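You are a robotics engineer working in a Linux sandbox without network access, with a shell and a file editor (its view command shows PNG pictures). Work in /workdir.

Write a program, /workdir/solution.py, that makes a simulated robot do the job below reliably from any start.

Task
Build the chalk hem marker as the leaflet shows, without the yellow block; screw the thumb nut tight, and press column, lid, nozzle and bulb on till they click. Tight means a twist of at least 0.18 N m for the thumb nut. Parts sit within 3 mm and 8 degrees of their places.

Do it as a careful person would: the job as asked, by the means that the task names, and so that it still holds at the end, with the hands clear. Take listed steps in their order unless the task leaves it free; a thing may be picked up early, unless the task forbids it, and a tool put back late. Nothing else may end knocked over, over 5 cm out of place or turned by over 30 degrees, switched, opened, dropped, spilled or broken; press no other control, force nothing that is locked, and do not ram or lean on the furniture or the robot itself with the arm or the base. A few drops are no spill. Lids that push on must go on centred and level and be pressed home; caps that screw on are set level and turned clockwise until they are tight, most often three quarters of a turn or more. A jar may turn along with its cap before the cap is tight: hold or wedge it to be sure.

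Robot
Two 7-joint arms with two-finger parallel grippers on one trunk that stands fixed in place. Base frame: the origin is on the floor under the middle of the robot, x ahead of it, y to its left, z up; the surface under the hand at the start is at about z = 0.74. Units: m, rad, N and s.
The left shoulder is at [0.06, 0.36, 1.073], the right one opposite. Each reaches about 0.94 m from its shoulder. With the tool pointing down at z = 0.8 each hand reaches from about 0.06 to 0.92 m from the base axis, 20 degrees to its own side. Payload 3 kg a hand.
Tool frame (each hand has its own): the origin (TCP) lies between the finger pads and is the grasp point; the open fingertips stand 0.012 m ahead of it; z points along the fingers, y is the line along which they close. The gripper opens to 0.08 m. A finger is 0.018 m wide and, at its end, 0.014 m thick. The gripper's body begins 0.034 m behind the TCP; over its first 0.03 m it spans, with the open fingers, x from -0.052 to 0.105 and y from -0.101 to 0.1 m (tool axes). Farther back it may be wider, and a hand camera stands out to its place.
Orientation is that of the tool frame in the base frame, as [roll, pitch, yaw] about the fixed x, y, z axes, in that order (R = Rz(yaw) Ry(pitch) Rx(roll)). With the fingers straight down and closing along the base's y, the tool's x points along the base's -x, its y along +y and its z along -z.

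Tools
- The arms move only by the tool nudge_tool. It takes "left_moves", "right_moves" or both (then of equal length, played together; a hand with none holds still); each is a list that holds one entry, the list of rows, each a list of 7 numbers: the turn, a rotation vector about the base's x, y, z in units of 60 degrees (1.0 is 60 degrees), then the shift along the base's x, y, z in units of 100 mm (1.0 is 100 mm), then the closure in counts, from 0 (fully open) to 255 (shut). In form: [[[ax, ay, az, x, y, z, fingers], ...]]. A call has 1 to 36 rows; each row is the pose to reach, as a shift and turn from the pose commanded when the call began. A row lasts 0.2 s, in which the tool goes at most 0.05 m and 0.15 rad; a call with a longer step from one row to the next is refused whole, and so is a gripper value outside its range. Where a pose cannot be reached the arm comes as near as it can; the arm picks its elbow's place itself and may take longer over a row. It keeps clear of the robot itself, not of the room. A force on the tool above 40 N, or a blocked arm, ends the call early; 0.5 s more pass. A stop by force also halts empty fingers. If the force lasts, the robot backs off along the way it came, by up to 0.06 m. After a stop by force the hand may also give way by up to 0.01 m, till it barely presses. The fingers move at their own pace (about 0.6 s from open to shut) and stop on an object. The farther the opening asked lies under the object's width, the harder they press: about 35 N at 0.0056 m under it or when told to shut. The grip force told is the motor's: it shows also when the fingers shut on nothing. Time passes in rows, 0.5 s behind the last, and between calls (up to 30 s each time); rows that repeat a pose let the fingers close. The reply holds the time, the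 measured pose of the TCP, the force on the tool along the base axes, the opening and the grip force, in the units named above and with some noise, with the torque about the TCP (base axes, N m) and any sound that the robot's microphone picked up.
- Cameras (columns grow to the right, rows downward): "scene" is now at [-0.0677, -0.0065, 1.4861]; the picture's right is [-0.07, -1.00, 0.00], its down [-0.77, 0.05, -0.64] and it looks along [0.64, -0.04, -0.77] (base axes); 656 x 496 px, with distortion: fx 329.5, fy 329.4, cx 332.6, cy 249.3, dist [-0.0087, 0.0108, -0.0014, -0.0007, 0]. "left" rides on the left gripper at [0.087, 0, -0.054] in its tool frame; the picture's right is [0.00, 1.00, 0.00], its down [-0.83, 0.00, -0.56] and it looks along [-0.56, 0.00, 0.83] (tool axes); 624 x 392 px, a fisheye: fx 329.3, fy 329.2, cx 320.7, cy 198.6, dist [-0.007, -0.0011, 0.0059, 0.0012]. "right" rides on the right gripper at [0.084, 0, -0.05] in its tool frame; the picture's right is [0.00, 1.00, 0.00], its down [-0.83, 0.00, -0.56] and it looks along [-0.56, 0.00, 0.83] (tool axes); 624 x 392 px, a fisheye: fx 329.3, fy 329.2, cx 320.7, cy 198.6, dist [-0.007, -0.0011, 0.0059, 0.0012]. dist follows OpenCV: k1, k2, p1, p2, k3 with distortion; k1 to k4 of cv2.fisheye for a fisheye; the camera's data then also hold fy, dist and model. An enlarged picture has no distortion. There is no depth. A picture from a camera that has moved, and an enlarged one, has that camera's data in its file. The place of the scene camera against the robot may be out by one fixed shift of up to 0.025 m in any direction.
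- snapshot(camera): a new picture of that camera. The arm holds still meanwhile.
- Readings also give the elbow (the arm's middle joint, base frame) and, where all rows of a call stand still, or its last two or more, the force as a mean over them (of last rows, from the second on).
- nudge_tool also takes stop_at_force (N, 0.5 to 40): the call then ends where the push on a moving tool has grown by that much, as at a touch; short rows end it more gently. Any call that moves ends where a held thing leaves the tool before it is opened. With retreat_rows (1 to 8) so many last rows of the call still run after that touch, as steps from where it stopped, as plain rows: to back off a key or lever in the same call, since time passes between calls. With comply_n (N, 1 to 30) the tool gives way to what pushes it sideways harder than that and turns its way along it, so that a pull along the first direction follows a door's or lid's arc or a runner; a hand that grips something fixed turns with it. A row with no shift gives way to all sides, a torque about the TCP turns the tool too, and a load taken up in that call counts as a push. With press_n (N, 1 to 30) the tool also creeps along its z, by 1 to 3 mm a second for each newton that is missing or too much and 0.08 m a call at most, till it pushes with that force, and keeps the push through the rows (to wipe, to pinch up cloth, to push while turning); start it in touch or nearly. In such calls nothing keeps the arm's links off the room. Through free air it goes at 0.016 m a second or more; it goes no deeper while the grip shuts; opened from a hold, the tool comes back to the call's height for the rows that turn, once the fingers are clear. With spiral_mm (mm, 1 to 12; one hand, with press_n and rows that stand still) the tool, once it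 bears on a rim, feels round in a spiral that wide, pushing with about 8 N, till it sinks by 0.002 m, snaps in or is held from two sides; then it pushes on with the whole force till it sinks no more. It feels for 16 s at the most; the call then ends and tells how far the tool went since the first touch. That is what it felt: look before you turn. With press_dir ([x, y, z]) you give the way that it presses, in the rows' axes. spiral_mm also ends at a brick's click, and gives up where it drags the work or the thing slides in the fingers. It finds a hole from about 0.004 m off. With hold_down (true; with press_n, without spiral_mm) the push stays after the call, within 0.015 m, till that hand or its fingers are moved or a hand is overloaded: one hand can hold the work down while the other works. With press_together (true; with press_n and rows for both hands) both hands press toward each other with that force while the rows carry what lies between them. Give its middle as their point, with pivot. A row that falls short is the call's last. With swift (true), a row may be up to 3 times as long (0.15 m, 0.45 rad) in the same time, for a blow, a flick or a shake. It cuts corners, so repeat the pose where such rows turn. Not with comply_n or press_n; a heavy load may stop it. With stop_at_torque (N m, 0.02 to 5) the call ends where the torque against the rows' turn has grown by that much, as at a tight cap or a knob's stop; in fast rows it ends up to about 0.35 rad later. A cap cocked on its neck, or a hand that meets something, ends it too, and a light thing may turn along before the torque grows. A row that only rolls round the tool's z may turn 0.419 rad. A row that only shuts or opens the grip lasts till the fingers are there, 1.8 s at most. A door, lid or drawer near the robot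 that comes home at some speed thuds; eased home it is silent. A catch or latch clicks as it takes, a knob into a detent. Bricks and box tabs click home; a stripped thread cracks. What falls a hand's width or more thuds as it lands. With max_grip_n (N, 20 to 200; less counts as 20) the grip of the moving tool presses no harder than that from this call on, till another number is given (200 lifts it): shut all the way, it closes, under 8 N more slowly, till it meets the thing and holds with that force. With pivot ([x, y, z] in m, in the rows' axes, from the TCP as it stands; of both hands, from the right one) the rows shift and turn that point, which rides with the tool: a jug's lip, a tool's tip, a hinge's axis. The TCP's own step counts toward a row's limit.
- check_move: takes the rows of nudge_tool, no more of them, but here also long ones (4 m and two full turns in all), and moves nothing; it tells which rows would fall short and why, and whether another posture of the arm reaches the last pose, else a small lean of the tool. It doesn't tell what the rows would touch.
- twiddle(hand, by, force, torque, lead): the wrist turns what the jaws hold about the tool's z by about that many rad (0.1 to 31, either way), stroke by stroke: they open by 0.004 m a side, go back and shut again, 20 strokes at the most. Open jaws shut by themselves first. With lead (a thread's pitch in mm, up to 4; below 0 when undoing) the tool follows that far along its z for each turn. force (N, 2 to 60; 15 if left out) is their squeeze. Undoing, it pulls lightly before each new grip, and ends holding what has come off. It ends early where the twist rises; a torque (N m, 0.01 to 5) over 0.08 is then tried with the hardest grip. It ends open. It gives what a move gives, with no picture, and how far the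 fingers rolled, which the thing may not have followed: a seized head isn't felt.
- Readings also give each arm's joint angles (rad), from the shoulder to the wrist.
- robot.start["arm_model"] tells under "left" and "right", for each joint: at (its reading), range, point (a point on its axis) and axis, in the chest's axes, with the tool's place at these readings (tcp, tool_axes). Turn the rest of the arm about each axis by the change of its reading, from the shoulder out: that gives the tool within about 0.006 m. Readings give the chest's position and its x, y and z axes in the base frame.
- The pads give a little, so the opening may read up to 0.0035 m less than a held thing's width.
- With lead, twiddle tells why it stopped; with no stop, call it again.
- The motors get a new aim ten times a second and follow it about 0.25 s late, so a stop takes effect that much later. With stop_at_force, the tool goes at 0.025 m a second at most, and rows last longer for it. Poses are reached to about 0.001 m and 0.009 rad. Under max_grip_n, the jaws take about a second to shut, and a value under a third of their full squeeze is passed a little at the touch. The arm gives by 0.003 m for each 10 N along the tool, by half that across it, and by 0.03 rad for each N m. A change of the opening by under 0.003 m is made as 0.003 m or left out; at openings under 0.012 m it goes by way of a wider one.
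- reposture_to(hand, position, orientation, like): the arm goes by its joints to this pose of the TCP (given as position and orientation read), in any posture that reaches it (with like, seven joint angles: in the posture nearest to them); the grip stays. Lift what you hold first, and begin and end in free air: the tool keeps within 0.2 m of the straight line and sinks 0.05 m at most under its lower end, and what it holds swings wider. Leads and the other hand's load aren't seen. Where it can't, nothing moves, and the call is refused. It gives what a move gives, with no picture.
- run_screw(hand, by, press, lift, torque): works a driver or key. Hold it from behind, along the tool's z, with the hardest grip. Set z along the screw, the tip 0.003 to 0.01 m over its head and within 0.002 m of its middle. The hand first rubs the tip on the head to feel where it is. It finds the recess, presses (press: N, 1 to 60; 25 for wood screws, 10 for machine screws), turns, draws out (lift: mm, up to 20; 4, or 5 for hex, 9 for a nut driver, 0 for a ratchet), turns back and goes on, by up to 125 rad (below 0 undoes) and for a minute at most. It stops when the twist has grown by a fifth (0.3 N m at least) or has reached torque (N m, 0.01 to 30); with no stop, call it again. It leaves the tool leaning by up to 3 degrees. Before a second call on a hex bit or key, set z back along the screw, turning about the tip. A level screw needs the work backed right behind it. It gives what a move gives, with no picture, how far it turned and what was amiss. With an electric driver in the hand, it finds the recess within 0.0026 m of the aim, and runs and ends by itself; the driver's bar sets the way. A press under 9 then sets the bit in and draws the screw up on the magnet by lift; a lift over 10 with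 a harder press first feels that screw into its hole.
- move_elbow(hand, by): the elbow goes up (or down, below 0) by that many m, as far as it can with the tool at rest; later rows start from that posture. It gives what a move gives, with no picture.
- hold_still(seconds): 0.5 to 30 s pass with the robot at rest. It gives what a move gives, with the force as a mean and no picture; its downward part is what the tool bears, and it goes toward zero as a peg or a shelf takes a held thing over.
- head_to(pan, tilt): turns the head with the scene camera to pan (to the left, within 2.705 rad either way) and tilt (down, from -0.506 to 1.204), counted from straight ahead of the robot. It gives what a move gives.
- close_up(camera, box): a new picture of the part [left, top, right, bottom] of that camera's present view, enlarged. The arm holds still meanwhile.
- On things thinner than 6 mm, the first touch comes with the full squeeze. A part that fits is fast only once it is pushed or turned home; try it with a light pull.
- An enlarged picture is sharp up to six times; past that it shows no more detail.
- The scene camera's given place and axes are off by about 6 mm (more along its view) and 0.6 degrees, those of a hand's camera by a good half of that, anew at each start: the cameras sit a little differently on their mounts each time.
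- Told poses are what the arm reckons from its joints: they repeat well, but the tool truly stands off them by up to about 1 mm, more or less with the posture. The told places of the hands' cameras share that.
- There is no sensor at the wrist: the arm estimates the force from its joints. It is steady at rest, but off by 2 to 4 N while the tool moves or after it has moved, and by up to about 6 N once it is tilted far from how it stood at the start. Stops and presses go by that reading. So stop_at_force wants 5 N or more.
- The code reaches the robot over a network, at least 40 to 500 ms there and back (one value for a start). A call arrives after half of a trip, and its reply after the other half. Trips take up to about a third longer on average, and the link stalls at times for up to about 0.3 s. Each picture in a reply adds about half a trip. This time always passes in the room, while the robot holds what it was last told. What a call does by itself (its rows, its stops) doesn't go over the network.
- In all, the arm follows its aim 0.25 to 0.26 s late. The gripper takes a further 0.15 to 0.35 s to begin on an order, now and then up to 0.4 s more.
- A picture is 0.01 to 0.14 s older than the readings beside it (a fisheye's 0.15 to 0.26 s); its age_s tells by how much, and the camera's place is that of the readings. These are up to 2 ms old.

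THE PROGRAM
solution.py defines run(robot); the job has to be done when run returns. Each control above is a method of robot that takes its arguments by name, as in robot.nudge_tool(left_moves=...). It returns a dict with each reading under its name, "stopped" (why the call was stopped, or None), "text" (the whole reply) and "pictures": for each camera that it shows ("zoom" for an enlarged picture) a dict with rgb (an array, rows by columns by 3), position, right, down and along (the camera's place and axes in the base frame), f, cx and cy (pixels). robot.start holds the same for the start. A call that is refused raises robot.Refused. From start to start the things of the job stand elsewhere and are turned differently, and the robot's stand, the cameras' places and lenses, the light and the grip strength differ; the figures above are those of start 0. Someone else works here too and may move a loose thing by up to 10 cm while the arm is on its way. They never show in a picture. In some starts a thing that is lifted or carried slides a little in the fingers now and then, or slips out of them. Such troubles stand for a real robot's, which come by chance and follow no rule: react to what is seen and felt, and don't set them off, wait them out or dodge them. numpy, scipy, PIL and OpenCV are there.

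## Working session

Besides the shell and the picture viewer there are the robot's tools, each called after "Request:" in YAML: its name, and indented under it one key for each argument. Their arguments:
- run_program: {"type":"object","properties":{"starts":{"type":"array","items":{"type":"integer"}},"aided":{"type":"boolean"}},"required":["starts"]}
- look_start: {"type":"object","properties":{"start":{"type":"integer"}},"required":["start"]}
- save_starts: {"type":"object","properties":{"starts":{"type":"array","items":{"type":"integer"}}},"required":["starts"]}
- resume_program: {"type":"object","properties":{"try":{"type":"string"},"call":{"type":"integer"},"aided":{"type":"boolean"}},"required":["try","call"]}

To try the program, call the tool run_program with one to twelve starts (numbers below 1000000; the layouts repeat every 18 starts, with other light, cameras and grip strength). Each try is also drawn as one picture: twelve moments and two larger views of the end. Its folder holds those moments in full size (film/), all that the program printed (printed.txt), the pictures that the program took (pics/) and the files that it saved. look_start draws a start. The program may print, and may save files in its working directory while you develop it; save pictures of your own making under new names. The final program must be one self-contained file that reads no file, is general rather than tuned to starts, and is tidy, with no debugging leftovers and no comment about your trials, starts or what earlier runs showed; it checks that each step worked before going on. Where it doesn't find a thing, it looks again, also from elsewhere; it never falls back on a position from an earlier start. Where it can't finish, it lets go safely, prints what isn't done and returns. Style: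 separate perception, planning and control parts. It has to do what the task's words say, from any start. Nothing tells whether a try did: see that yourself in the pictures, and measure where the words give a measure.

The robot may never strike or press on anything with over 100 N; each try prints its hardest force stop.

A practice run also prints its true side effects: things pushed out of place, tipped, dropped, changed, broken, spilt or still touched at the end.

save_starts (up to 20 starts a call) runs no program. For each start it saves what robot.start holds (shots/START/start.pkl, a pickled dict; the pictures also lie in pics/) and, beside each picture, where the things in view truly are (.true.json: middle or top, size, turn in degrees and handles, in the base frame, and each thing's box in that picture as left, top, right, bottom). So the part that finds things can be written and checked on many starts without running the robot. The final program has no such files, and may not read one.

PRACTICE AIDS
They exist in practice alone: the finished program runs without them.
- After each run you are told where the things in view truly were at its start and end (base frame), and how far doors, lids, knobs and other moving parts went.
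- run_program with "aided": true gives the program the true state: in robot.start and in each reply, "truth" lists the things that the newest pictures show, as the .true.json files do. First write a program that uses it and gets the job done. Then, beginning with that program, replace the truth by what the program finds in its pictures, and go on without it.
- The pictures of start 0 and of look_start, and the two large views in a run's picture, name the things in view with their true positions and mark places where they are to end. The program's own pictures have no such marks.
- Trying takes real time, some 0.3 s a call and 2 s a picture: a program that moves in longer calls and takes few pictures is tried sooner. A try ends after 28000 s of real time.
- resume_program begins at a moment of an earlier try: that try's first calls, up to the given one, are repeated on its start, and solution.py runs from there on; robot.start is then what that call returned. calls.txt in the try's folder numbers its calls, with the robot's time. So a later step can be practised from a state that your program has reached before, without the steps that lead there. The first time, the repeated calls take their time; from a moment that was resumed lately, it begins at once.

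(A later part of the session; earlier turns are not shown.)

```bash
cd /workdir; cat src/20_mesh.py src/30_fit.py
```

```text
# =============================================================================
# Geometry: shapes
# =============================================================================

COLOURS = ("any", "red", "blue", "brass", "green", "black", "cream", "white", "wood", "grey")


def disc(radius, sides=32):
    angles = np.arange(sides) * 2 * np.pi / sides
    return radius * np.c_[np.cos(angles), np.sin(angles)]


def oblong(half_x, half_y=None, corner=0.0):
    half_y = half_x if half_y is None else half_y
    signs = np.array([[1, 1], [-1, 1], [-1, -1], [1, -1]])
    if not corner:
        return signs * [half_x, half_y]
    arcs = disc(corner, 20)
    return np.array([sign * [half_x - corner, half_y - corner] + arcs[(5 * k + j) % 20]
                     for k, sign in enumerate(signs) for j in range(6)])


def loft(sections, colour, at=(0, 0), fillet=0.0, hollow=False):
    """A solid through (outline, height) sections, given from below, outside first.

    A hollow solid closes back onto its first section, any other gets two caps.
    colour is one name, or one for each band between sections.
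    """
    rings = [np.c_[np.asarray(outline, float) + at, np.full(len(outline), z)]
             for outline, z in sections]
    colours = [colour] * (len(rings) - 1) if isinstance(colour, str) else list(colour)
    if hollow:
        rings, colours = rings + rings[:1], colours + colours[:1]
    else:
        caps = [np.tile(ring.mean(0), (len(ring), 1)) for ring in (rings[0], rings[-1])]
        rings, colours = caps[:1] + rings + caps[1:], colours[:1] + colours + colours[-1:]
    return np.array(rings) * MM, [COLOURS.index(c) for c in colours], fillet * MM


def lathe(profile, colour, outline=disc, **options):
    """A loft whose sections are one outline at the (size, height) pairs of a profile."""
    return loft([(outline(size), z) for size, z in profile], colour, **options)


def prism(outline, bottom, top, colour, **options):
    return loft([(outline, bottom), (outline, top)], colour, **options)


class Shape:
    """A union of lofts, as triangles, as edges that a camera can see, and as surface points."""

    def __init__(self, *solids, spacing=2.5 * MM):
        triangles, colours, edges = [], [], []
        for rings, band_colours, fillet in solids:
            a, b = rings[:-1], np.roll(rings[:-1], -1, 1)
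            d, c = rings[1:], np.roll(rings[1:], -1, 1)
            normal = unit(np.cross(c - a, d - b))
            colour = np.repeat(np.array(band_colours)[:, None], rings.shape[1], 1)
            for corners in ((a, b, c), (a, c, d)):
                triangles.append(np.stack(corners, 2).reshape(-1, 3, 3))
                colours.append(colour.ravel())
            for end, axis in ((b, 0), (d, 1)):
                pair = normal, np.roll(normal, 1, axis)
                tints = colour, np.roll(colour, 1, axis)
                convex = np.sum(((a + b + c + d) / 4 - a) * pair[1], -1) < 1e-9
                edges.append(np.dstack([a, end, *pair, *tints, convex, fillet * convex]).reshape(-1, 16))
        triangles, colours, edges = map(np.concatenate, (triangles, colours, edges))
        area = np.cross(triangles[:, 1] - triangles[:, 0], triangles[:, 2] - triangles[:, 0]) / 2
        real = np.linalg.norm(area, axis=1) > 1e-12
        self.triangles, self.normals = triangles[real], unit(area[real])
        self._keep_edges(edges)
        self._spread_points(np.linalg.norm(area[real], axis=1), colours[real], spacing)
        self.corners = np.unique(self.triangles.reshape(-1, 3).round(7), axis=0)
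        self.probes = np.r_[self.corners, self.points[::len(self.points) // 300 + 1]]
        self.middle = (self.corners.min(0) + self.corners.max(0)) / 2
        self.radius = np.linalg.norm(self.corners - self.middle, axis=1).max()

    def squashed(self, direction, share, about):
        """A copy that is pressed to a share of its size along a direction, toward a point."""
        squeeze = np.eye(3) + (share - 1) * np.outer(direction, direction)
        other = copy.copy(self)
        for name in ("triangles", "edge_ends", "points"):
            setattr(other, name, (getattr(self, name) - about) @ squeeze + about)
        for name in ("normals", "edge_normals", "point_normals"):
            setattr(other, name, unit(getattr(self, name) @ np.linalg.inv(squeeze)))
        return other

    def _keep_edges(self, edges):
        bend = np.sum(edges[:, 6:9] * edges[:, 9:12], 1)
        painted = edges[:, 12] != edges[:, 13]
        long = np.linalg.norm(edges[:, :3] - edges[:, 3:6], axis=1) > 1e-6
        keep = long & (painted | (bend < 0.9999))
        edges = edges[keep]
        self.edge_ends = edges[:, :6].reshape(-1, 2, 3)
        self.edge_normals = edges[:, 6:12].reshape(-1, 2, 3)
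        self.edge_colours = edges[:, 12:14].astype(int)
        self.edge_convex = edges[:, 14] > 0
        self.edge_fillet = edges[:, 15]
        self.edge_crease = (painted | (bend < np.cos(35 * DEG)))[keep]

    def _spread_points(self, areas, colours, spacing):
        count = int(areas.sum() / spacing ** 2) + 1
        steps = np.arange(count)
        face = np.searchsorted(np.cumsum(areas), (steps + 0.5) / count * areas.sum())
        share = (steps[:, None] * [0.7548776662, 0.5698402910] + 0.5) % 1
        share = np.where(share.sum(1, keepdims=True) > 1, 1 - share, share)
        a, b, c = self.triangles[face].transpose(1, 0, 2)
        self.points = a + share[:, :1] * (b - a) + share[:, 1:] * (c - a)
        self.point_normals, self.point_colours = self.normals[face], colours[face]


# =============================================================================
# Perception: pictures and edge fitting
# =============================================================================

def colour_likeness(rgb):
    """How much white-balanced pixels (board grey = 1) look like each of COLOURS, from 0 to 1."""
    hsv = cv2.cvtColor(np.ascontiguousarray(rgb, np.float32), cv2.COLOR_RGB2HSV)
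    hue, sat, value = hsv[..., 0], hsv[..., 1], hsv[..., 2]

    def near(middle, width):
        return ramp(np.abs((hue - middle + 180) % 360 - 180), width + 8, width)

    lit = ramp(value, 0.08, 0.18)
    return np.stack([
        np.ones_like(hue),
        near(3, 12) * ramp(sat, 0.35, 0.5) * lit,
        near(215, 18) * ramp(sat, 0.18, 0.32) * lit,
        near(42, 9) * ramp(sat, 0.45, 0.6) * lit,
        near(150, 28) * ramp(sat, 0.1, 0.18) * lit,
        ramp(value, 0.7, 0.45) * np.maximum(ramp(sat, 0.45, 0.3), 1 - lit),
        near(38, 18) * ramp(sat, 0.05, 0.1) * ramp(sat, 0.45, 0.35) * ramp(value, 0.3, 0.5),
        ramp(sat, 0.25, 0.15) * ramp(value, 0.45, 0.8),
        near(32, 6) * ramp(sat, 0.25, 0.35) * lit,
        ramp(sat, 0.14, 0.07) * ramp(value, 1.35, 1.15) * ramp(value, 0.4, 0.55)], -1)


class View:
    """An enlarged picture with its camera's pose, and the hand that it was taken from."""

    def __init__(self, picture, tool, mount, grey=(128, 128, 128), hand_bodies=()):
        self.f = picture["f"]
        self.centre = np.array([picture["cx"], picture["cy"]])
        self.image = cv2.GaussianBlur(picture["rgb"].astype(np.float32), (0, 0), 0.9)
        self.size = np.array(self.image.shape[1::-1])
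        self.tool, self.mount = tool, mount
        self.grey = np.asarray(grey, np.float32)
        self.hand_bodies = list(hand_bodies)

    @property
    def camera(self):
        return self.tool @ self.mount

    def project(self, points):
        local = carry(inverse(self.camera), points)
        return self.f * local[..., :2] / np.maximum(local[..., 2:], 1e-3) + self.centre

    def rays(self, pixels):
        flat = (np.asarray(pixels, float) - self.centre) / self.f
        return np.concatenate([flat, np.ones_like(flat[..., :1])], -1) @ self.camera[:3, :3].T

    def at_height(self, pixels, z):
        rays, eye = self.rays(pixels), self.camera[:3, 3]
        return eye + rays * (z - eye[2]) / np.minimum(rays[..., 2:], -1e-3)

    def inside(self, pixels, border=3):
        return np.all((pixels >= border) & (pixels < self.size - border), -1)

    def pixel_size(self, point):
        return max(carry(inverse(self.camera), point)[2], 1e-3) / self.f

    def sample(self, pixels):
        pixels = pixels.astype(np.float32)
        return cv2.remap(self.image, pixels[..., 0], pixels[..., 1], cv2.INTER_LINEAR,
                         borderMode=cv2.BORDER_REPLICATE)


def hidden(eye, points, bodies):
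    """Which points the (shape, pose) bodies hide from the eye."""
    result = np.zeros(len(points), bool)
    for shape, pose in bodies:
        back = inverse(pose)
        origin = carry(back, eye)
        rays = (points - eye) @ pose[:3, :3]
        centre = shape.middle - origin
        along = np.clip(rays @ centre / np.sum(rays * rays, 1), 0, 1)
        near = np.linalg.norm(rays * along[:, None] - centre, axis=1) < shape.radius
        near = np.flatnonzero(near & ~result)
        if not len(near):
            continue
        corners = shape.triangles - origin
        depth = np.sum(corners[:, 0] * shape.normals, 1)
        front = depth < 0
        corners, rays = corners[front], rays[near].astype(np.float32)
        hit = rays @ shape.normals[front].T.astype(np.float32) < depth[front]
        for k in range(3):
            hit &= rays @ np.cross(corners[:, k], corners[:, k - 1]).T.astype(np.float32) >= 0
        result[near] = hit.any(1)
    return result


def edge_points(shape, index, share, eye):
    """Where a shape's edges show from an eye in its frame, allowing for their fillets."""
    start, end = shape.edge_ends[index].transpose(1, 0, 2)
    sharp = start + share[:, None] * (end - start)
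    first, second = shape.edge_normals[index].transpose(1, 0, 2)
    outward, tangent = unit(first + second), unit(end - start)
    across = unit(np.cross(tangent, eye - sharp))
    across *= np.where(np.sum(across * outward, 1) < 0, -1, 1)[:, None]
    rim = np.sum(first * (eye - sharp), 1) * np.sum(second * (eye - sharp), 1) < 0
    fillet = shape.edge_fillet[index, None]
    axis = sharp - outward * fillet / np.maximum(np.sum(outward * first, 1), 0.3)[:, None]
    return axis + fillet * np.where(rim[:, None], across, outward), sharp + 0.15 * MM * outward, across, rim


@dataclass
class Outline:
    """Points on the visible edges of a shape in one view."""
    index: np.ndarray       # which edge of the shape
    share: np.ndarray       # how far along that edge
    points: np.ndarray      # in the shape's frame
    pixels: np.ndarray
    normals: np.ndarray     # in the picture; outward on a rim
    rim: np.ndarray         # the surface turns away here
    colours: np.ndarray     # of the faces that meet here
    length: float           # of all that shows, in pixels


def outline(shape, pose, view, others=(), count=260):
    """Samples the edges that a shape shows in a view, where neither it nor others hide them."""
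    eye = carry(inverse(pose), view.camera[:3, 3])
    facing = np.einsum("efk,ek->ef", shape.edge_normals, eye - shape.edge_ends[:, 0]) > 0
    shows = np.where(facing.all(1), shape.edge_crease, facing.any(1) & shape.edge_convex)
    ends = view.project(carry(pose, shape.edge_ends))
    lengths = np.minimum(np.linalg.norm(ends[:, 1] - ends[:, 0], axis=1), 2000) * shows
    total = np.cumsum(lengths)
    in_picture = np.mean([view.inside(ends[:, 0] + share * (ends[:, 1] - ends[:, 0])) for share in (0.2, 0.5, 0.8)], 0)
    count = int(np.clip(total[-1] / 2.5, 2, 1.6 * count / max(in_picture @ lengths / max(total[-1], 1), 0.15)))
    marks = (np.arange(count) + 0.5) / count * total[-1]
    index = np.minimum(np.searchsorted(total, marks), len(total) - 1)
    share = 1 - (total[index] - marks) / np.maximum(lengths[index], 1e-9)
    points, lifted, across, rim = edge_points(shape, index, share, eye)
    pixels = view.project(carry(pose, points))
    tangents = unit(ends[index, 1] - ends[index, 0])
    normals = np.c_[tangents[:, 1], -tangents[:, 0]]
    out = view.project(carry(pose, points + 0.1 * MM * across)) - pixels
    normals *= np.where(np.sum(normals * out, 1) < 0, -1, 1)[:, None]
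    keep = np.flatnonzero(view.inside(pixels))
    lifted = carry(pose, lifted + 0.3 * MM * unit(eye - lifted))[keep]
    keep = keep[~hidden(view.camera[:3, 3], lifted, [(shape, pose), *others, *view.hand_bodies])]
    return Outline(index[keep], share[keep], points[keep], pixels[keep], normals[keep], rim[keep],
                   shape.edge_colours[index[keep]], total[-1] * len(keep) / count)


def edge_candidates(view, line, reach, keep=4):
    """The picture's best edges within reach pixels across each outline point: offsets and weights."""
    step = max(1.0, reach / 14)
    offsets = np.arange(-int(reach / step) - 3, int(reach / step) + 4) * step
    along = np.c_[-line.normals[:, 1], line.normals[:, 0]]
    across = line.pixels[:, None] + offsets[:, None] * line.normals[:, None]
    profile = np.mean([view.sample(across + k * along[:, None]) for k in (-3, -1.5, 0, 1.5, 3)], 0)
    slope = np.zeros(profile.shape[:2], np.float32)
    slope[:, 1:-1] = np.linalg.norm(profile[:, 2:] - profile[:, :-2], axis=2) / 2
    before, here, after = slope[:, 2:-4], slope[:, 3:-3], slope[:, 4:-2]
    peak = (here >= before) & (here > after) & view.inside(across[:, 3:-3], 1)
    fine = 0.5 * (before - after) / np.minimum(before - 2 * here + after, -1e-6)
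    likeness = np.take_along_axis(colour_likeness(profile / view.grey), line.colours[:, None], 2).max(2)
    inner, outer = likeness[:, :-6], likeness[:, 6:]
    match = np.where(line.rim[:, None], inner * (1 - 0.3 * outer), 0.7 * np.maximum(inner, outer))
    strength = np.maximum(here - 1.0, 0)
    weights = peak * strength / (strength + 3.0) * (0.15 + 0.85 * match)
    best = np.argsort(-weights, 1)[:, :keep]
    places = offsets[3:-3] + np.clip(fine, -1, 1) * step
    return np.take_along_axis(places, best, 1), np.take_along_axis(weights, best, 1)


class Matches:
    """The picture edges near one shape's outline in one view, as terms of a least-squares fit."""

    def __init__(self, shape, pose, view, others, reach):
        self.view, self.reach = view, reach
        self.line = outline(shape, pose, view, others)
        self.count = len(self.line.points)
        if self.count:
            self.offsets, self.weights = edge_candidates(view, self.line, reach)

    def residuals(self, pose, sigma):
        """Distances in pixels to the likeliest edges, their weights, and the gradient of each distance."""
        line, camera = self.line, self.view.camera
        points = carry(pose, line.points)
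        local = carry(inverse(camera), points)
        moved = np.sum((self.view.project(points) - line.pixels) * line.normals, 1)
        errors = self.offsets - moved[:, None]
        weights = self.weights / (1 + (errors / sigma) ** 2) ** 2
        rows, best = np.arange(self.count), weights.argmax(1)
        slant = np.sum(line.normals * local[:, :2], 1) / local[:, 2]
        gradient = (np.c_[line.normals, -slant] * self.view.f / local[:, 2:]) @ camera[:3, :3].T
        return errors[rows, best], weights[rows, best], points, gradient

    def support(self, pose, tolerance):
        """For each outline point, how well a picture edge bears it out (0 to 1)."""
        _, weights, _, _ = self.residuals(pose, 2 * tolerance)
        return ramp(weights, 0.03, 0.3)


@dataclass
class Fit:
    pose: np.ndarray
    support: float = 0.0    # share of the outline that the pictures bear out
    count: int = 0
    spread: np.ndarray = None   # covariance of shift and turn


def fit_pose(shape, pose, views, slack, others=(), reach=3 * MM, prior=None, axes=None, pivot=None):
    """Moves a shape till its edges lie on those of the pictures.

    slack holds the expected errors of the prior pose: three shifts of the pivot
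    and three turns, along the given axes. reach is how far edges are sought.
    """
    prior = pose if prior is None else prior
    pivot = shape.middle if pivot is None else pivot
    scale = np.kron(np.eye(2), np.eye(3) if axes is None else axes.T) / np.asarray(slack)[:, None]
    stiffness = scale.T @ scale
    sizes = [view.pixel_size(carry(pose, pivot)) for view in views]
    floor = 3.0 * min(sizes)
    reaches = [reach]
    while reaches[-1] > floor:
        reaches.append(max(reaches[-1] * 0.45, floor))
    normal = stiffness
    for span in reaches + [floor]:
        sets = [Matches(shape, pose, view, others, max(span / size, 3.0)) for view, size in zip(views, sizes)]
        sets = [m for m in sets if m.count >= 8]
        for narrowing in (0.8, 0.6, 0.45, 0.35):
            middle = carry(pose, pivot)
            drift = np.r_[middle - carry(prior, pivot), turn_vector(pose[:3, :3] @ prior[:3, :3].T)]
            normal, pull = stiffness.copy(), -stiffness @ drift
            for matches in sets:
                sigma = max(matches.reach * narrowing, 1.2)
                errors, weights, points, gradient = matches.residuals(pose, sigma)
                rows = np.c_[gradient, np.cross(points - middle, gradient)]
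                weighted = rows.T * weights / (1.5 * sigma) ** 2
                normal += weighted @ rows
                pull += weighted @ errors
            step = np.linalg.solve(normal, pull)
            pose = shifted(turned(pose, turn(step[3:]), middle), step[:3])
    if not sets:
        return Fit(pose, spread=np.linalg.inv(normal))
    support = np.concatenate([m.support(pose, max(1.0, 0.15 * MM / m.view.pixel_size(middle))) for m in sets])
    return Fit(pose, float(support.mean()), len(support), np.linalg.inv(normal))
```

```bash
cd /workdir; cat src/35_find.py
```

```text
# =============================================================================
# Perception: finding things
# =============================================================================

def mosaic(views):
    """One View of all that the first one shows, with the detail of the others (same camera pose)."""
    whole = copy.copy(views[0])
    scale = np.mean([view.f for view in views[1:]]) / whole.f
    whole.f, whole.centre, whole.size = whole.f * scale, whole.centre * scale, (whole.size * scale).astype(int)
    total, weights = 0, 0
    for k, view in enumerate(views):
        zoom = whole.f / view.f
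        warp = np.c_[np.eye(2) * zoom, whole.centre - view.centre * zoom]
        inner = np.zeros(view.image.shape[:2], np.uint8)
        inner[2:-2, 2:-2] = 1
        weight = np.minimum(cv2.distanceTransform(inner, cv2.DIST_L1, 3), 20) * (1.0 if k else 1e-3) + (0 if k else 1e-6)
        weight = cv2.warpAffine(weight, warp, tuple(whole.size))[..., None] + 1e-9 * (k == 0)
        total = total + weight * cv2.warpAffine(view.image, warp, tuple(whole.size), borderMode=cv2.BORDER_REPLICATE)
        weights = weights + weight
    whole.image = (total / weights).astype(np.float32)
    return whole


def without_lines(view, width):
    """The view without light lines thinner than so many pixels, such as the board's grid."""
    plain = copy.copy(view)
    plain.image = cv2.morphologyEx(view.image, cv2.MORPH_OPEN, np.ones((width, width)))
    return plain


def find_board(view):
    """The work board: a grey oblong on the lighter table. Gives its Fit."""
    cell = 0.005
    xs, ys = np.arange(0.1, 1.25, cell), np.arange(-0.85, 0.85, cell)
    grid = np.stack(np.broadcast_arrays(xs[:, None], ys, BOARD_TOP), -1)
    top = view.sample(view.project(grid))
    light = top.mean(2)
    table = np.median(top[light > np.percentile(light, 80)], 0)
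    tint = top / table
    like = ramp(tint.mean(2), 0.9, 0.78) * ramp(tint.mean(2), 0.25, 0.4) * ramp(tint[..., 0] - tint[..., 2], 0.08, 0.03)
    offsets = np.stack(np.meshgrid(*[np.arange(-95, 96) * cell] * 2, indexing="ij"), -1)
    found = []
    for yaw in np.arange(-24, 25, 2) * DEG:
        beyond = (np.abs(offsets @ turn(yaw * Z)[:2, :2]) - BOARD_HALF).max(-1)
        kernel = np.where(np.abs(beyond) < 0.025, -np.sign(beyond), 0).astype(np.float32)
        response = cv2.filter2D(like.astype(np.float32), -1, kernel)
        best = np.unravel_index(response.argmax(), response.shape)
        found.append((response[best], yaw, best))
    _, yaw, best = max(found)
    pose = frame(grid[best], turn(yaw * Z))
    view.grey = board_grey(view, World(pose))
    view = without_lines(view, 7)
    slack = [0.02] * 3 + [0.6 * DEG, 0.6 * DEG, 3 * DEG]
    return max((fit_pose(BOARD, shifted(pose, rise * ray), [view], slack, reach=0.015, prior=pose)
                for ray in [unit(view.camera[:3, 3] - pose[:3, 3])] for rise in (-0.025, 0, 0.025)),
               key=lambda fit: fit.support)


def board_grey(view, world):
    """The board's colour in a view, as a white balance for its camera."""
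    spots = carry(world.board, [(x, y, 0) for x in np.linspace(-0.15, 0.15, 31) for y in np.linspace(-0.39, 0.39, 79)])
    pixels = view.project(spots)
    seen = view.inside(pixels) & ~hidden(view.camera[:3, 3], spots, world.bodies() + view.hand_bodies)
    return np.median(view.sample(pixels[seen][None])[0], 0) if seen.sum() > 30 else view.grey


def find_leaflet(view, world):
    """The leaflet's pose, by its print and then by the lines between its panels, and how well they show."""
    light = view.image.mean(2)
    ink = np.minimum(cv2.morphologyEx(light, cv2.MORPH_BLACKHAT, np.ones((9, 9))) / light.clip(20), 0.15) / 0.15

    def best_pose(around, xs, ys, yaws, blur, inked, blank):
        poses = around @ np.array([frame((x, y, 0), rotation) for rotation in turn(yaws[:, None] * DEG * Z)
                                   for x in xs for y in ys])
        probes = carry(LEAFLET_SHEET, inked + blank)
        pixels = view.project(probes @ poses[:, :3, :3].transpose(0, 2, 1) + poses[:, None, :3, 3]).astype(np.float32)
        seen = cv2.remap(cv2.GaussianBlur(ink, (0, 0), blur), pixels[..., 0], pixels[..., 1], cv2.INTER_LINEAR)
        scores = seen[:, :len(inked)].mean(1) - seen[:, len(inked):].mean(1)
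        return poses[scores.argmax()], scores.max()

    def lines(off):
        return [(0, y + off, z) for y in LEAFLET_COLUMNS for z in np.linspace(0.02, 0.27, 14)] \
            + [(0, y, z + off) for z in LEAFLET_ROWS for y in np.linspace(-0.195, 0.195, 22)]

    inside = [(0, y, z) for y in np.linspace(-0.2, 0.2, 16) for z in np.linspace(0.015, 0.29, 10)]
    around = [(0, y, z) for y in (-0.225, 0.225) for z in np.linspace(0.05, 0.29, 10)] \
        + [(0, y, 0.32) for y in np.linspace(-0.2, 0.2, 10)]
    pose, _ = best_pose(shifted(world.board, -BOARD_THICKNESS * Z), np.arange(0.15, 0.42, 0.01),
                        np.arange(-0.3, 0.3, 0.01), np.arange(-28, 29, 4), 6, inside, around)
    steps = np.arange(-30, 31, 2) * MM
    return best_pose(pose, steps, steps, np.arange(-8, 8.1, 0.7), 1.2, lines(0), lines(5 * MM) + lines(-5 * MM))


@functools.lru_cache(None)
def attitudes(name):
    """The rotations in which a part can rest on a level top, in steps of yaw; upright ones first."""
    shape, symmetry = SHAPES[name], SYMMETRY[name]
    hull = ConvexHull(shape.corners)
    planes = hull.equations
    depth = -(planes[:, :3] @ shape.points.mean(0) + planes[:, 3])
    feet = shape.points.mean(0) + depth[:, None] * planes[:, :3]
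    stable = np.flatnonzero((feet @ planes[:, :3].T + planes[:, 3]).max(1) < 1e-7)
    downs = [-Z]
    for down in planes[stable[np.argsort(depth[stable])], :3]:
        alike = spins(symmetry)[:, :3, :3] @ down
        if name in TWO_WAY_UP:
            alike = np.r_[alike, alike * (1, 1, -1)]
        if (alike @ np.array(downs).T).max() < np.cos(14 * DEG):
            downs.append(down)
    count = 4 * int(np.clip(shape.radius / (4 * MM), 5, 9))
    rotations = []
    for down in downs:
        lay = turn(np.pi * X) if down[2] > 0.999 else swing(down, -Z)
        yaws = np.arange(count) * 2 * np.pi / count
        if abs(down[2]) > 0.999:
            yaws = yaws[:max(count // symmetry, 1)]
        rotations += [turn(yaw * Z) @ lay for yaw in yaws]
    return rotations


@dataclass
class Sighting:
    name: str
    pose: np.ndarray
    score: float
    worth: float    # the score with a bonus for explaining more of the picture

    @property
    def middle(self):
        return carry(self.pose, SHAPES[self.name].middle)


def rate(name, pose, view, others=()):
    """How well a picture bears out a part at a pose, from 0 to 1: by its edges, and by its colours."""
    shape = SHAPES[name]
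    size = view.pixel_size(carry(pose, shape.middle))
    matches = Matches(shape, pose, view, others, max(3.0, 0.6 * MM / size))
    eye = view.camera[:3, 3]
    pick = np.flatnonzero((np.sum(shape.point_normals * unit(carry(inverse(pose), eye) - shape.points), 1) > 0.2)
                          & (shape.point_colours > 0))
    pick = pick[::len(pick) // 150 + 1]
    points = carry(pose, shape.points[pick] + 0.3 * MM * shape.point_normals[pick])
    pixels = view.project(points)
    seen = view.inside(pixels) & ~hidden(eye, points, [(shape, pose), *others, *view.hand_bodies])
    if matches.count < 15 or seen.sum() < 0.15 * len(pick):
        return 0.0
    likeness = colour_likeness(view.sample(pixels[seen][None]) / view.grey)[0]
    fill = likeness[np.arange(seen.sum()), shape.point_colours[pick[seen]]].mean()
    line = matches.line
    beside = line.pixels + line.normals * max(2.5, 1.5 * MM / size)
    beside_points = eye + view.rays(beside) * (size * view.f + 0.25)
    free = line.rim & ~hidden(eye, beside_points, [(shape, pose), *others, *view.hand_bodies])
    spill = 0.0
    if free.any():
        likeness = colour_likeness(view.sample(beside[free][None]) / view.grey)[0]
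        spill = likeness[:, COLOURS.index(MAIN_COLOUR[name])].mean() * (MAIN_COLOUR[name] != "cream")
    return float(matches.support(pose, max(1.0, 0.2 * MM / size)).mean() * np.sqrt(fill) * (1 - spill))


class Finder:
    """Looks for loose parts in one view: colour suggests places, templates poses, and fits decide."""

    CELL = 1.2 * MM     # the size of a pixel in the coarse search
    SLIDE = 14          # how many of them a template slides each way

    def __init__(self, view, world, focus):
        self.view, self.world = view, world
        self.known = world.screens()
        self.zoom = min(view.pixel_size(focus) / self.CELL, 1.0)
        image = cv2.resize(view.image, None, fx=self.zoom, fy=self.zoom, interpolation=cv2.INTER_AREA)
        self.likeness = colour_likeness(image / view.grey)
        plain = cv2.morphologyEx(image, cv2.MORPH_OPEN, np.ones((3, 3))) / view.grey
        dx, dy = (cv2.Sobel(plain, -1, k, 1 - k, scale=0.125) for k in (1, 0))
        slopes = np.array([np.linalg.norm(dx * np.cos(a) + dy * np.sin(a), axis=2) for a in np.arange(8) * np.pi / 8])
        strongest = slopes.max(0)
        edges = (slopes / (strongest + 1e-6)) ** 4 * strongest / (strongest + 0.04) * (strongest > 0.012)
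        edges = np.array([cv2.GaussianBlur(channel, (0, 0), 0.9) for channel in edges])
        self.maps = np.concatenate([edges, self.likeness.transpose(2, 0, 1)])
        self.open = self._open_ground()
        self.busy = cv2.dilate(((strongest > 0.04) & self.open).astype(np.uint8), np.ones((7, 7)))

    def _open_ground(self):
        """The pixels that show the table or a deck, and nothing else that is known already."""
        mask = np.zeros(self.likeness.shape[:2], np.uint8)
        rows, columns = np.indices(mask.shape)
        ground = carry(inverse(self.world.board),
                       self.view.at_height(np.dstack([columns, rows]) / self.zoom, self.world.board[2, 3]))
        mask[(ground[..., 0] > -0.195) & (ground[..., 0] < 0.5) & (np.abs(ground[..., 1]) < 0.56)] = 1
        decks = [name for name in DECKS if "carriage" in self.world.poses]
        for shape, pose in self.world.bodies(decks) + self.view.hand_bodies:
            corners = carry(pose, shape.triangles)
            ahead = (carry(inverse(self.view.camera), corners)[..., 2] > 0.01).all(1)
            for triangle in (self.view.project(corners[ahead]) * self.zoom).round().astype(np.int32):
                cv2.fillConvexPoly(mask, triangle, 0)
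        self.rim = cv2.dilate((np.abs(self.world.off_board(carry(self.world.board, ground)) - 0.002) < 0.006)
                              .astype(np.uint8), np.ones((3, 3))) > 0
        return cv2.erode(mask, np.ones((5, 5))) > 0

    def seeds(self, name, count):
        """Pixels about which the part's colour gathers."""
        shape, colour = SHAPES[name], COLOURS.index(MAIN_COLOUR[name])
        like = self.likeness[..., colour] * self.open
        if MAIN_COLOUR[name] == "cream":
            like = like * self.busy * ~self.rim
        like = cv2.morphologyEx(like, cv2.MORPH_OPEN, np.ones((3, 3)))
        spread = np.clip(0.4 * shape.radius / self.CELL, 4, 14)
        mass = cv2.GaussianBlur(like, (0, 0), spread)
        side = 2 * int(2.2 * spread) + 1
        peaks = np.argwhere((mass == cv2.dilate(mass, np.ones((side, side)))) & (mass > 0.1))
        peaks = peaks[np.argsort(-mass[tuple(peaks.T)])][:count]
        return peaks[:, ::-1] / self.zoom

    def guesses(self, name, pixel):
        """Resting poses that put the part's colour at a pixel; at the board's edge also tipped over it."""
        shape, world = SHAPES[name], self.world
        tinted = shape.points[shape.point_colours == COLOURS.index(MAIN_COLOUR[name])].mean(0)
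        for rotation in attitudes(name):
            height = (rotation @ tinted)[2] - (shape.corners @ rotation[2]).min()
            spot = self.view.at_height(pixel, world.board[2, 3] + height)
            tips = [np.eye(3)]
            if abs(world.off_board(spot)) < 0.7 * shape.radius + 5 * MM:
                local = carry(inverse(world.board), spot)[:2]
                axis = (np.abs(local) - BOARD_HALF).argmax()
                hinge = np.cross(Z, world.board[:3, axis] * np.sign(local[axis]))
                most = np.arcsin(min(BOARD_THICKNESS / shape.radius, 0.5))
                tips += [turn(angle * hinge) for angle in np.arange(most, 6 * DEG, -14 * DEG)]
            for tip in tips:
                yield frame(spot - tip @ rotation @ tinted, tip @ rotation)
            for top, half in world.decks():
                spot = self.view.at_height(pixel, top[2, 3] + height)
                if np.all(np.abs(carry(inverse(top), spot)[:2]) < half):
                    yield frame(spot - rotation @ tinted, rotation)

    def grounded(self, name, pose):
        """The pose moved along the line of sight to where the part rests best, and how well it does."""
        ray = carry(pose, SHAPES[name].middle) - self.view.camera[:3, 3]
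        lowest = carry(pose, SHAPES[name].corners)[:, 2].min() - self.world.board[2, 3]
        levels = np.r_[0, np.linspace(-BOARD_THICKNESS, 0, 4)[:-1],
                       [top[2, 3] - self.world.board[2, 3] for top, _ in self.world.decks()]]
        poses = [shifted(pose, (level - lowest) * ray / min(ray[2], -0.02)) for level in levels]
        poises = poise(name, poses, self.world)
        best = (poises - 0.5 * np.abs(levels - lowest)).argmax()
        return poses[best], poises[best]

    def on_ray(self, pose, point, pixel):
        """The pose slid level till one of its points shows at a pixel."""
        now = carry(pose, point)
        return shifted(pose, self.view.at_height(pixel, now[2]) - now)

    def slid(self, name, pose, slide):
        """The best score of the part's template near a pose, and the pose where it has it."""
        shape, view = SHAPES[name], self.view
        line = outline(shape, pose, view, count=45)
        front = (shape.point_normals @ unit(carry(inverse(pose), view.camera[:3, 3])) > 0.2) & (shape.point_colours > 0)
        pick = np.flatnonzero(front)[::front.sum() // 30 + 1]
        if len(line.pixels) < 12:
            return 0.0, pose
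        channels = np.r_[np.round(np.arctan2(line.normals[:, 1], line.normals[:, 0]) * 8 / np.pi).astype(int) % 8,
                         8 + shape.point_colours[pick]]
        pixels = np.r_[line.pixels, view.project(carry(pose, shape.points[pick]))]
        columns, rows = ((pixels + 0.5) * self.zoom - 0.5).round().astype(int).T
        shifts = np.arange(-slide, slide + 1)
        values = self.maps[channels[:, None, None], np.clip(rows[:, None] + shifts, 0, self.maps.shape[1] - 1)[..., None],
                           np.clip(columns[:, None] + shifts, 0, self.maps.shape[2] - 1)[:, None]]
        weights = np.where(line.rim, 1.0, 0.5)
        scores = np.tensordot(weights / weights.sum(), values[:len(weights)], 1) * (0.2 + values[len(weights):].mean(0))
        row, column = np.unravel_index(scores.argmax(), scores.shape)
        pixel = view.project(carry(pose, shape.middle)) + shifts[[column, row]] / self.zoom
        return scores[row, column], self.on_ray(pose, shape.middle, pixel)

    def sighting(self, name, pixel):
        """The best Sighting of a part near a pixel."""
        shape, ranked = SHAPES[name], []
        slide = self.SLIDE + int(0.2 * shape.radius / self.CELL)
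        for pose in self.guesses(name, pixel):
            score, pose = self.slid(name, pose, slide)
            ranked.append((score * usual(name, pose), pose))
        ranked = sorted(ranked, key=lambda entry: -entry[0])[:30]
        ranked = [(score, *self.grounded(name, pose)) for score, pose in ranked]
        ranked.sort(key=lambda entry: -entry[0] * entry[2])
        tried, found = [], []
        for score, pose, _ in ranked:
            if len(tried) == 6 or (tried and score < 0.6 * ranked[0][0]):
                break
            if sum(angle_between(pose[:3, 2], other[:3, 2]) < 35 * DEG for other in tried) < (3 if found else 1):
                tried.append(pose)
                found.append(self.fitted(name, pose))
        return max(found, key=lambda sighting: sighting.worth)

    def fitted(self, name, pose):
        pose = fit_resting(name, pose, [self.view], self.world)
        score = rate(name, pose, self.view, self.known) * usual(name, pose) * poise(name, [pose], self.world)[0]
        return Sighting(name, pose, score, score * outline(SHAPES[name], pose, self.view, self.known).length ** 0.2)

    def again(self, name, pose):
        """The Sighting of a part that is thought to be near a pose."""
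        return self.fitted(name, self.slid(name, pose, 8)[1])

    def search(self, names):
        """The best Sightings of the parts, no two in one place."""
        found = []
        for name in names:
            rivals = sum(MAIN_COLOUR[name] == MAIN_COLOUR[other] for other in SYMMETRY if other not in self.world.poses)
            found += [self.sighting(name, pixel) for pixel in self.seeds(name, rivals + 2)]
        chosen = {}
        for sighting in sorted(found, key=lambda s: -s.score):
            if sighting.name not in chosen and sighting.score > SIGHTED and not any(
                    overlap(sighting, other) for other in chosen.values()):
                chosen[sighting.name] = sighting
        return chosen


SIGHTED, SURE = 0.35, 0.65      # scores from which a part counts as seen, and as seen well


def find_parts(view, world, names, focus):
    """Adds those of the parts that a view shows to the world: the large ones first, as they hide others."""
    sightings = {}
    large = [[name] for name in ("base", "column", "carriage") if name in names]
    for group in large + [[name for name in names if [name] not in large]]:
        for name, sighting in (Finder(view, world, focus).search(group) if group else {}).items():
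            world.poses[name], sightings[name] = sighting.pose, sighting
            inside = world.off_board(sighting.middle) < -SHAPES[name].radius
            plain = inside and sighting.score > SURE and sighting.pose[2, 2] > 0.99 and lying_flat(name, sighting.pose, world) is not None
            (world.doubtful.discard if plain else world.doubtful.add)(name)
    return sightings


def locate(name, view, world):
    """The Sighting of a part in a view of its last known place, or None."""
    finder = Finder(view, world.without([name]), world.middle(name))
    best = finder.again(name, world.poses[name])
    for other in finder.search([name]).values():
        if other.worth > best.worth * (1 if name in world.doubtful else 1.15):
            best = other
    return best if best.score > SIGHTED else None


def fit_freely(name, pose, view, world):
    """The Sighting of a part near a pose, with no thought of how it rests."""
    others = world.screens([name])
    fits = [fit_pose(SHAPES[name], pose, [view], [5 * MM] * 3 + [10 * DEG] * 3, others, reach) for reach in (2 * MM, 6 * MM)]
    score, pose = max(((rate(name, fit.pose, view, others), fit.pose) for fit in fits), key=lambda entry: entry[0])
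    return Sighting(name, pose, score, score)


def at_depth_of(pose, known, point, view):
    """A fitted pose, moved along the line of sight till one of its points is as far off as in a known pose.

    A picture tells depth only by size, and that far less well than the place across it.
    """
    ray = unit(carry(pose, point) - view.camera[:3, 3])
    return shifted(pose, ray * (ray @ (carry(known, point) - carry(pose, point))))


def anchored(pose, known, point, view, sideways=0.16):
    """Like at_depth_of, where the height is known; the known place counts by the weight sideways."""
    ray, miss = unit(carry(pose, point) - view.camera[:3, 3]), carry(known, point) - carry(pose, point)
    weighted = ray * (sideways, sideways, 1)
    step = ray * (weighted @ miss) / (weighted @ ray + 0.1)
    return shifted(pose, np.r_[step[:2], miss[2]])


def settled(name, pose):
    """The pose tipped into the nearest attitude in which the part can rest on a level top."""
    ups = np.array([rotation[2] for rotation in attitudes(name)]) @ spins(SYMMETRY[name])[:, :3, :3]
    ups = np.concatenate([ups, ups * (1, 1, -1)] if name in TWO_WAY_UP else [ups]).reshape(-1, 3)
    up = ups[(ups @ pose[2, :3]).argmax()]
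    return turned(pose, swing(pose[:3, :3] @ up, Z), carry(pose, SHAPES[name].middle))


def lying_flat(name, pose, world):
    """The pose in which a part lies flat on the board or on the table, if it is close to this one; else None."""
    shape = SHAPES[name]
    rest = world.rested(shape, settled(name, pose))
    close = angle_between(rest[:3, 2], pose[:3, 2]) < 4 * DEG and abs((rest - pose)[2, 3]) < 3.5 * MM
    return rest if close and poise(name, [rest], world)[0] > 0.95 else None


def fit_held(shape, hold, view, others, wobble):
    """Fits a part between the fingers, where it may have slid or swung. Gives a Fit in the tool's frame.

    wobble is how far it may lean against the pads.
    """
    tool = view.tool
    slack = [2 * MM, 0.7 * MM, 1.5 * MM, wobble, 5 * DEG, wobble]
    slips = [np.eye(4)] + [frame((x * MM, 0, z * MM), turn(swung * DEG * Y))
                           for x, z, swung in itertools.product((0, -5, 5), (0, 5), (0, -14, 14))][1:]
    best = Fit(tool @ hold)
    for slip in slips:
        fit = fit_pose(shape, tool @ slip @ hold, [view], slack, others, 3 * MM, axes=tool[:3, :3],
                       pivot=carry(inverse(hold), PAD_MIDDLE * Z))
        best = max(best, fit, key=lambda entry: entry.support)
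        if best.support > SURE:
            break
    steady = at_depth_of(best.pose, tool @ hold, np.zeros(3), view)
    slid = np.linalg.norm((steady - best.pose)[:3, 3]) > 2 * MM
    return replace(best, pose=inverse(tool) @ (best.pose if slid else steady))


def fit_built(name, pose, spot, view, others):
    """Fits a part of the marker, which keeps its height but may have been pushed; it is exact at the given spot."""
    point = carry(inverse(pose), spot)
    spin = 0.01 * DEG if SYMMETRY[name] == ROUND else 2 * DEG
    slack = [2 * MM, 2 * MM, 1.2 * MM, 0.6 * DEG, 0.6 * DEG, spin]
    fit = max((fit_pose(SHAPES[name], pose, [view], slack, others, reach, pivot=point) for reach in (2 * MM, 5 * MM)),
              key=lambda fit: fit.support)
    found = anchored(fit.pose, pose, point, view)
    return replace(fit, pose=turned(found, swing(found[:3, 2], Z), carry(found, point)))


def fit_on_guide(step, seat, view, others):
    """The best Sighting of a part at any height along its guide."""
    slack = [2 * MM, 2 * MM, 2 * MM, 3 * DEG, 3 * DEG, 0.01 * DEG if step.symmetry == ROUND else 3 * DEG]
    poses = [fit_pose(SHAPES[step.name], shifted(seat, height * MM * Z), [view], slack, others, 3 * MM).pose
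             for height in np.arange(0, step.entry + 3, 4)]
    score, pose = max(((rate(step.name, pose, view, others), pose) for pose in poses), key=lambda entry: entry[0])
    return Sighting(step.name, pose, score, score)


def calibrate_mount(views):
    """Where a hand's camera truly sits, from views of the open pads in the tool's frame. Gives a Fit of the mount."""
    told = views[0].mount
    fits = [fit_pose(OPEN_PADS, frame(depth * MM * told[:3, 2]), views, [0.006] * 6, reach=5 * MM,
                     prior=np.eye(4), pivot=told[:3, 3]) for depth in (-12, -6, 0, 6, 12)]
    best = max(fits, key=lambda fit: fit.support)
    return Fit(inverse(best.pose) @ told, best.support)


def overlap(first, second):
    """Whether two Sightings claim the same room."""
    a, b = (carry(s.pose, SHAPES[s.name].points[::3]) for s in (first, second))
    return max(np.mean(cKDTree(p).query(q)[0] < 4 * MM) for p, q in ((a, b), (b, a))) > 0.25


def usual(name, pose):
    """A little less than 1 for a pose in which such a part is seldom found."""
    if name in ("nozzle", "bulb"):
        return 1.0 if abs(pose[2, 2]) < 0.5 or pose[2, 2] > 0.97 else 0.85
    return 1.0 if pose[2, 2] > 0.75 else 0.85


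def poise(name, poses, world):
    """How well a part would rest at each pose, from 0.4 to 1: on the ground, and with its weight held."""
    shape, poses = SHAPES[name], np.array(poses)
    points = shape.probes @ poses[:, :3, :3].transpose(0, 2, 1)
    distances = world.over_ground(points + poses[:, None, :3, 3])
    gaps = distances.min(1)
    touching = distances < np.maximum(gaps, 0)[:, None] + 1.5 * MM
    arms = (points - (poses[:, :3, :3] @ shape.points.mean(0))[:, None])[..., :2] @ disc(1, 8).T
    overhang = -np.where(touching[..., None], arms, -1).max(1).min(1)
    return (1 - 0.4 * ramp(np.abs(gaps), 1 * MM, 6 * MM)) * (1 - 0.3 * ramp(overhang, 1.5 * MM, 6 * MM))


def fit_resting(name, pose, views, world):
    """Fits a loose part near a pose; away from the board's edge it keeps close to that pose's lean."""
    shape = SHAPES[name]
    at_edge = abs(world.off_board(carry(pose, shape.middle))) < shape.radius
    tip = 8 * DEG if at_edge else 2 * DEG
    slack = [5 * MM, 5 * MM, 1.5 * MM if at_edge else 0.8 * MM, tip, tip, 12 * DEG]
    return fit_pose(shape, pose, views, slack, world.screens([name]), 2 * MM + 0.06 * shape.radius).pose
```

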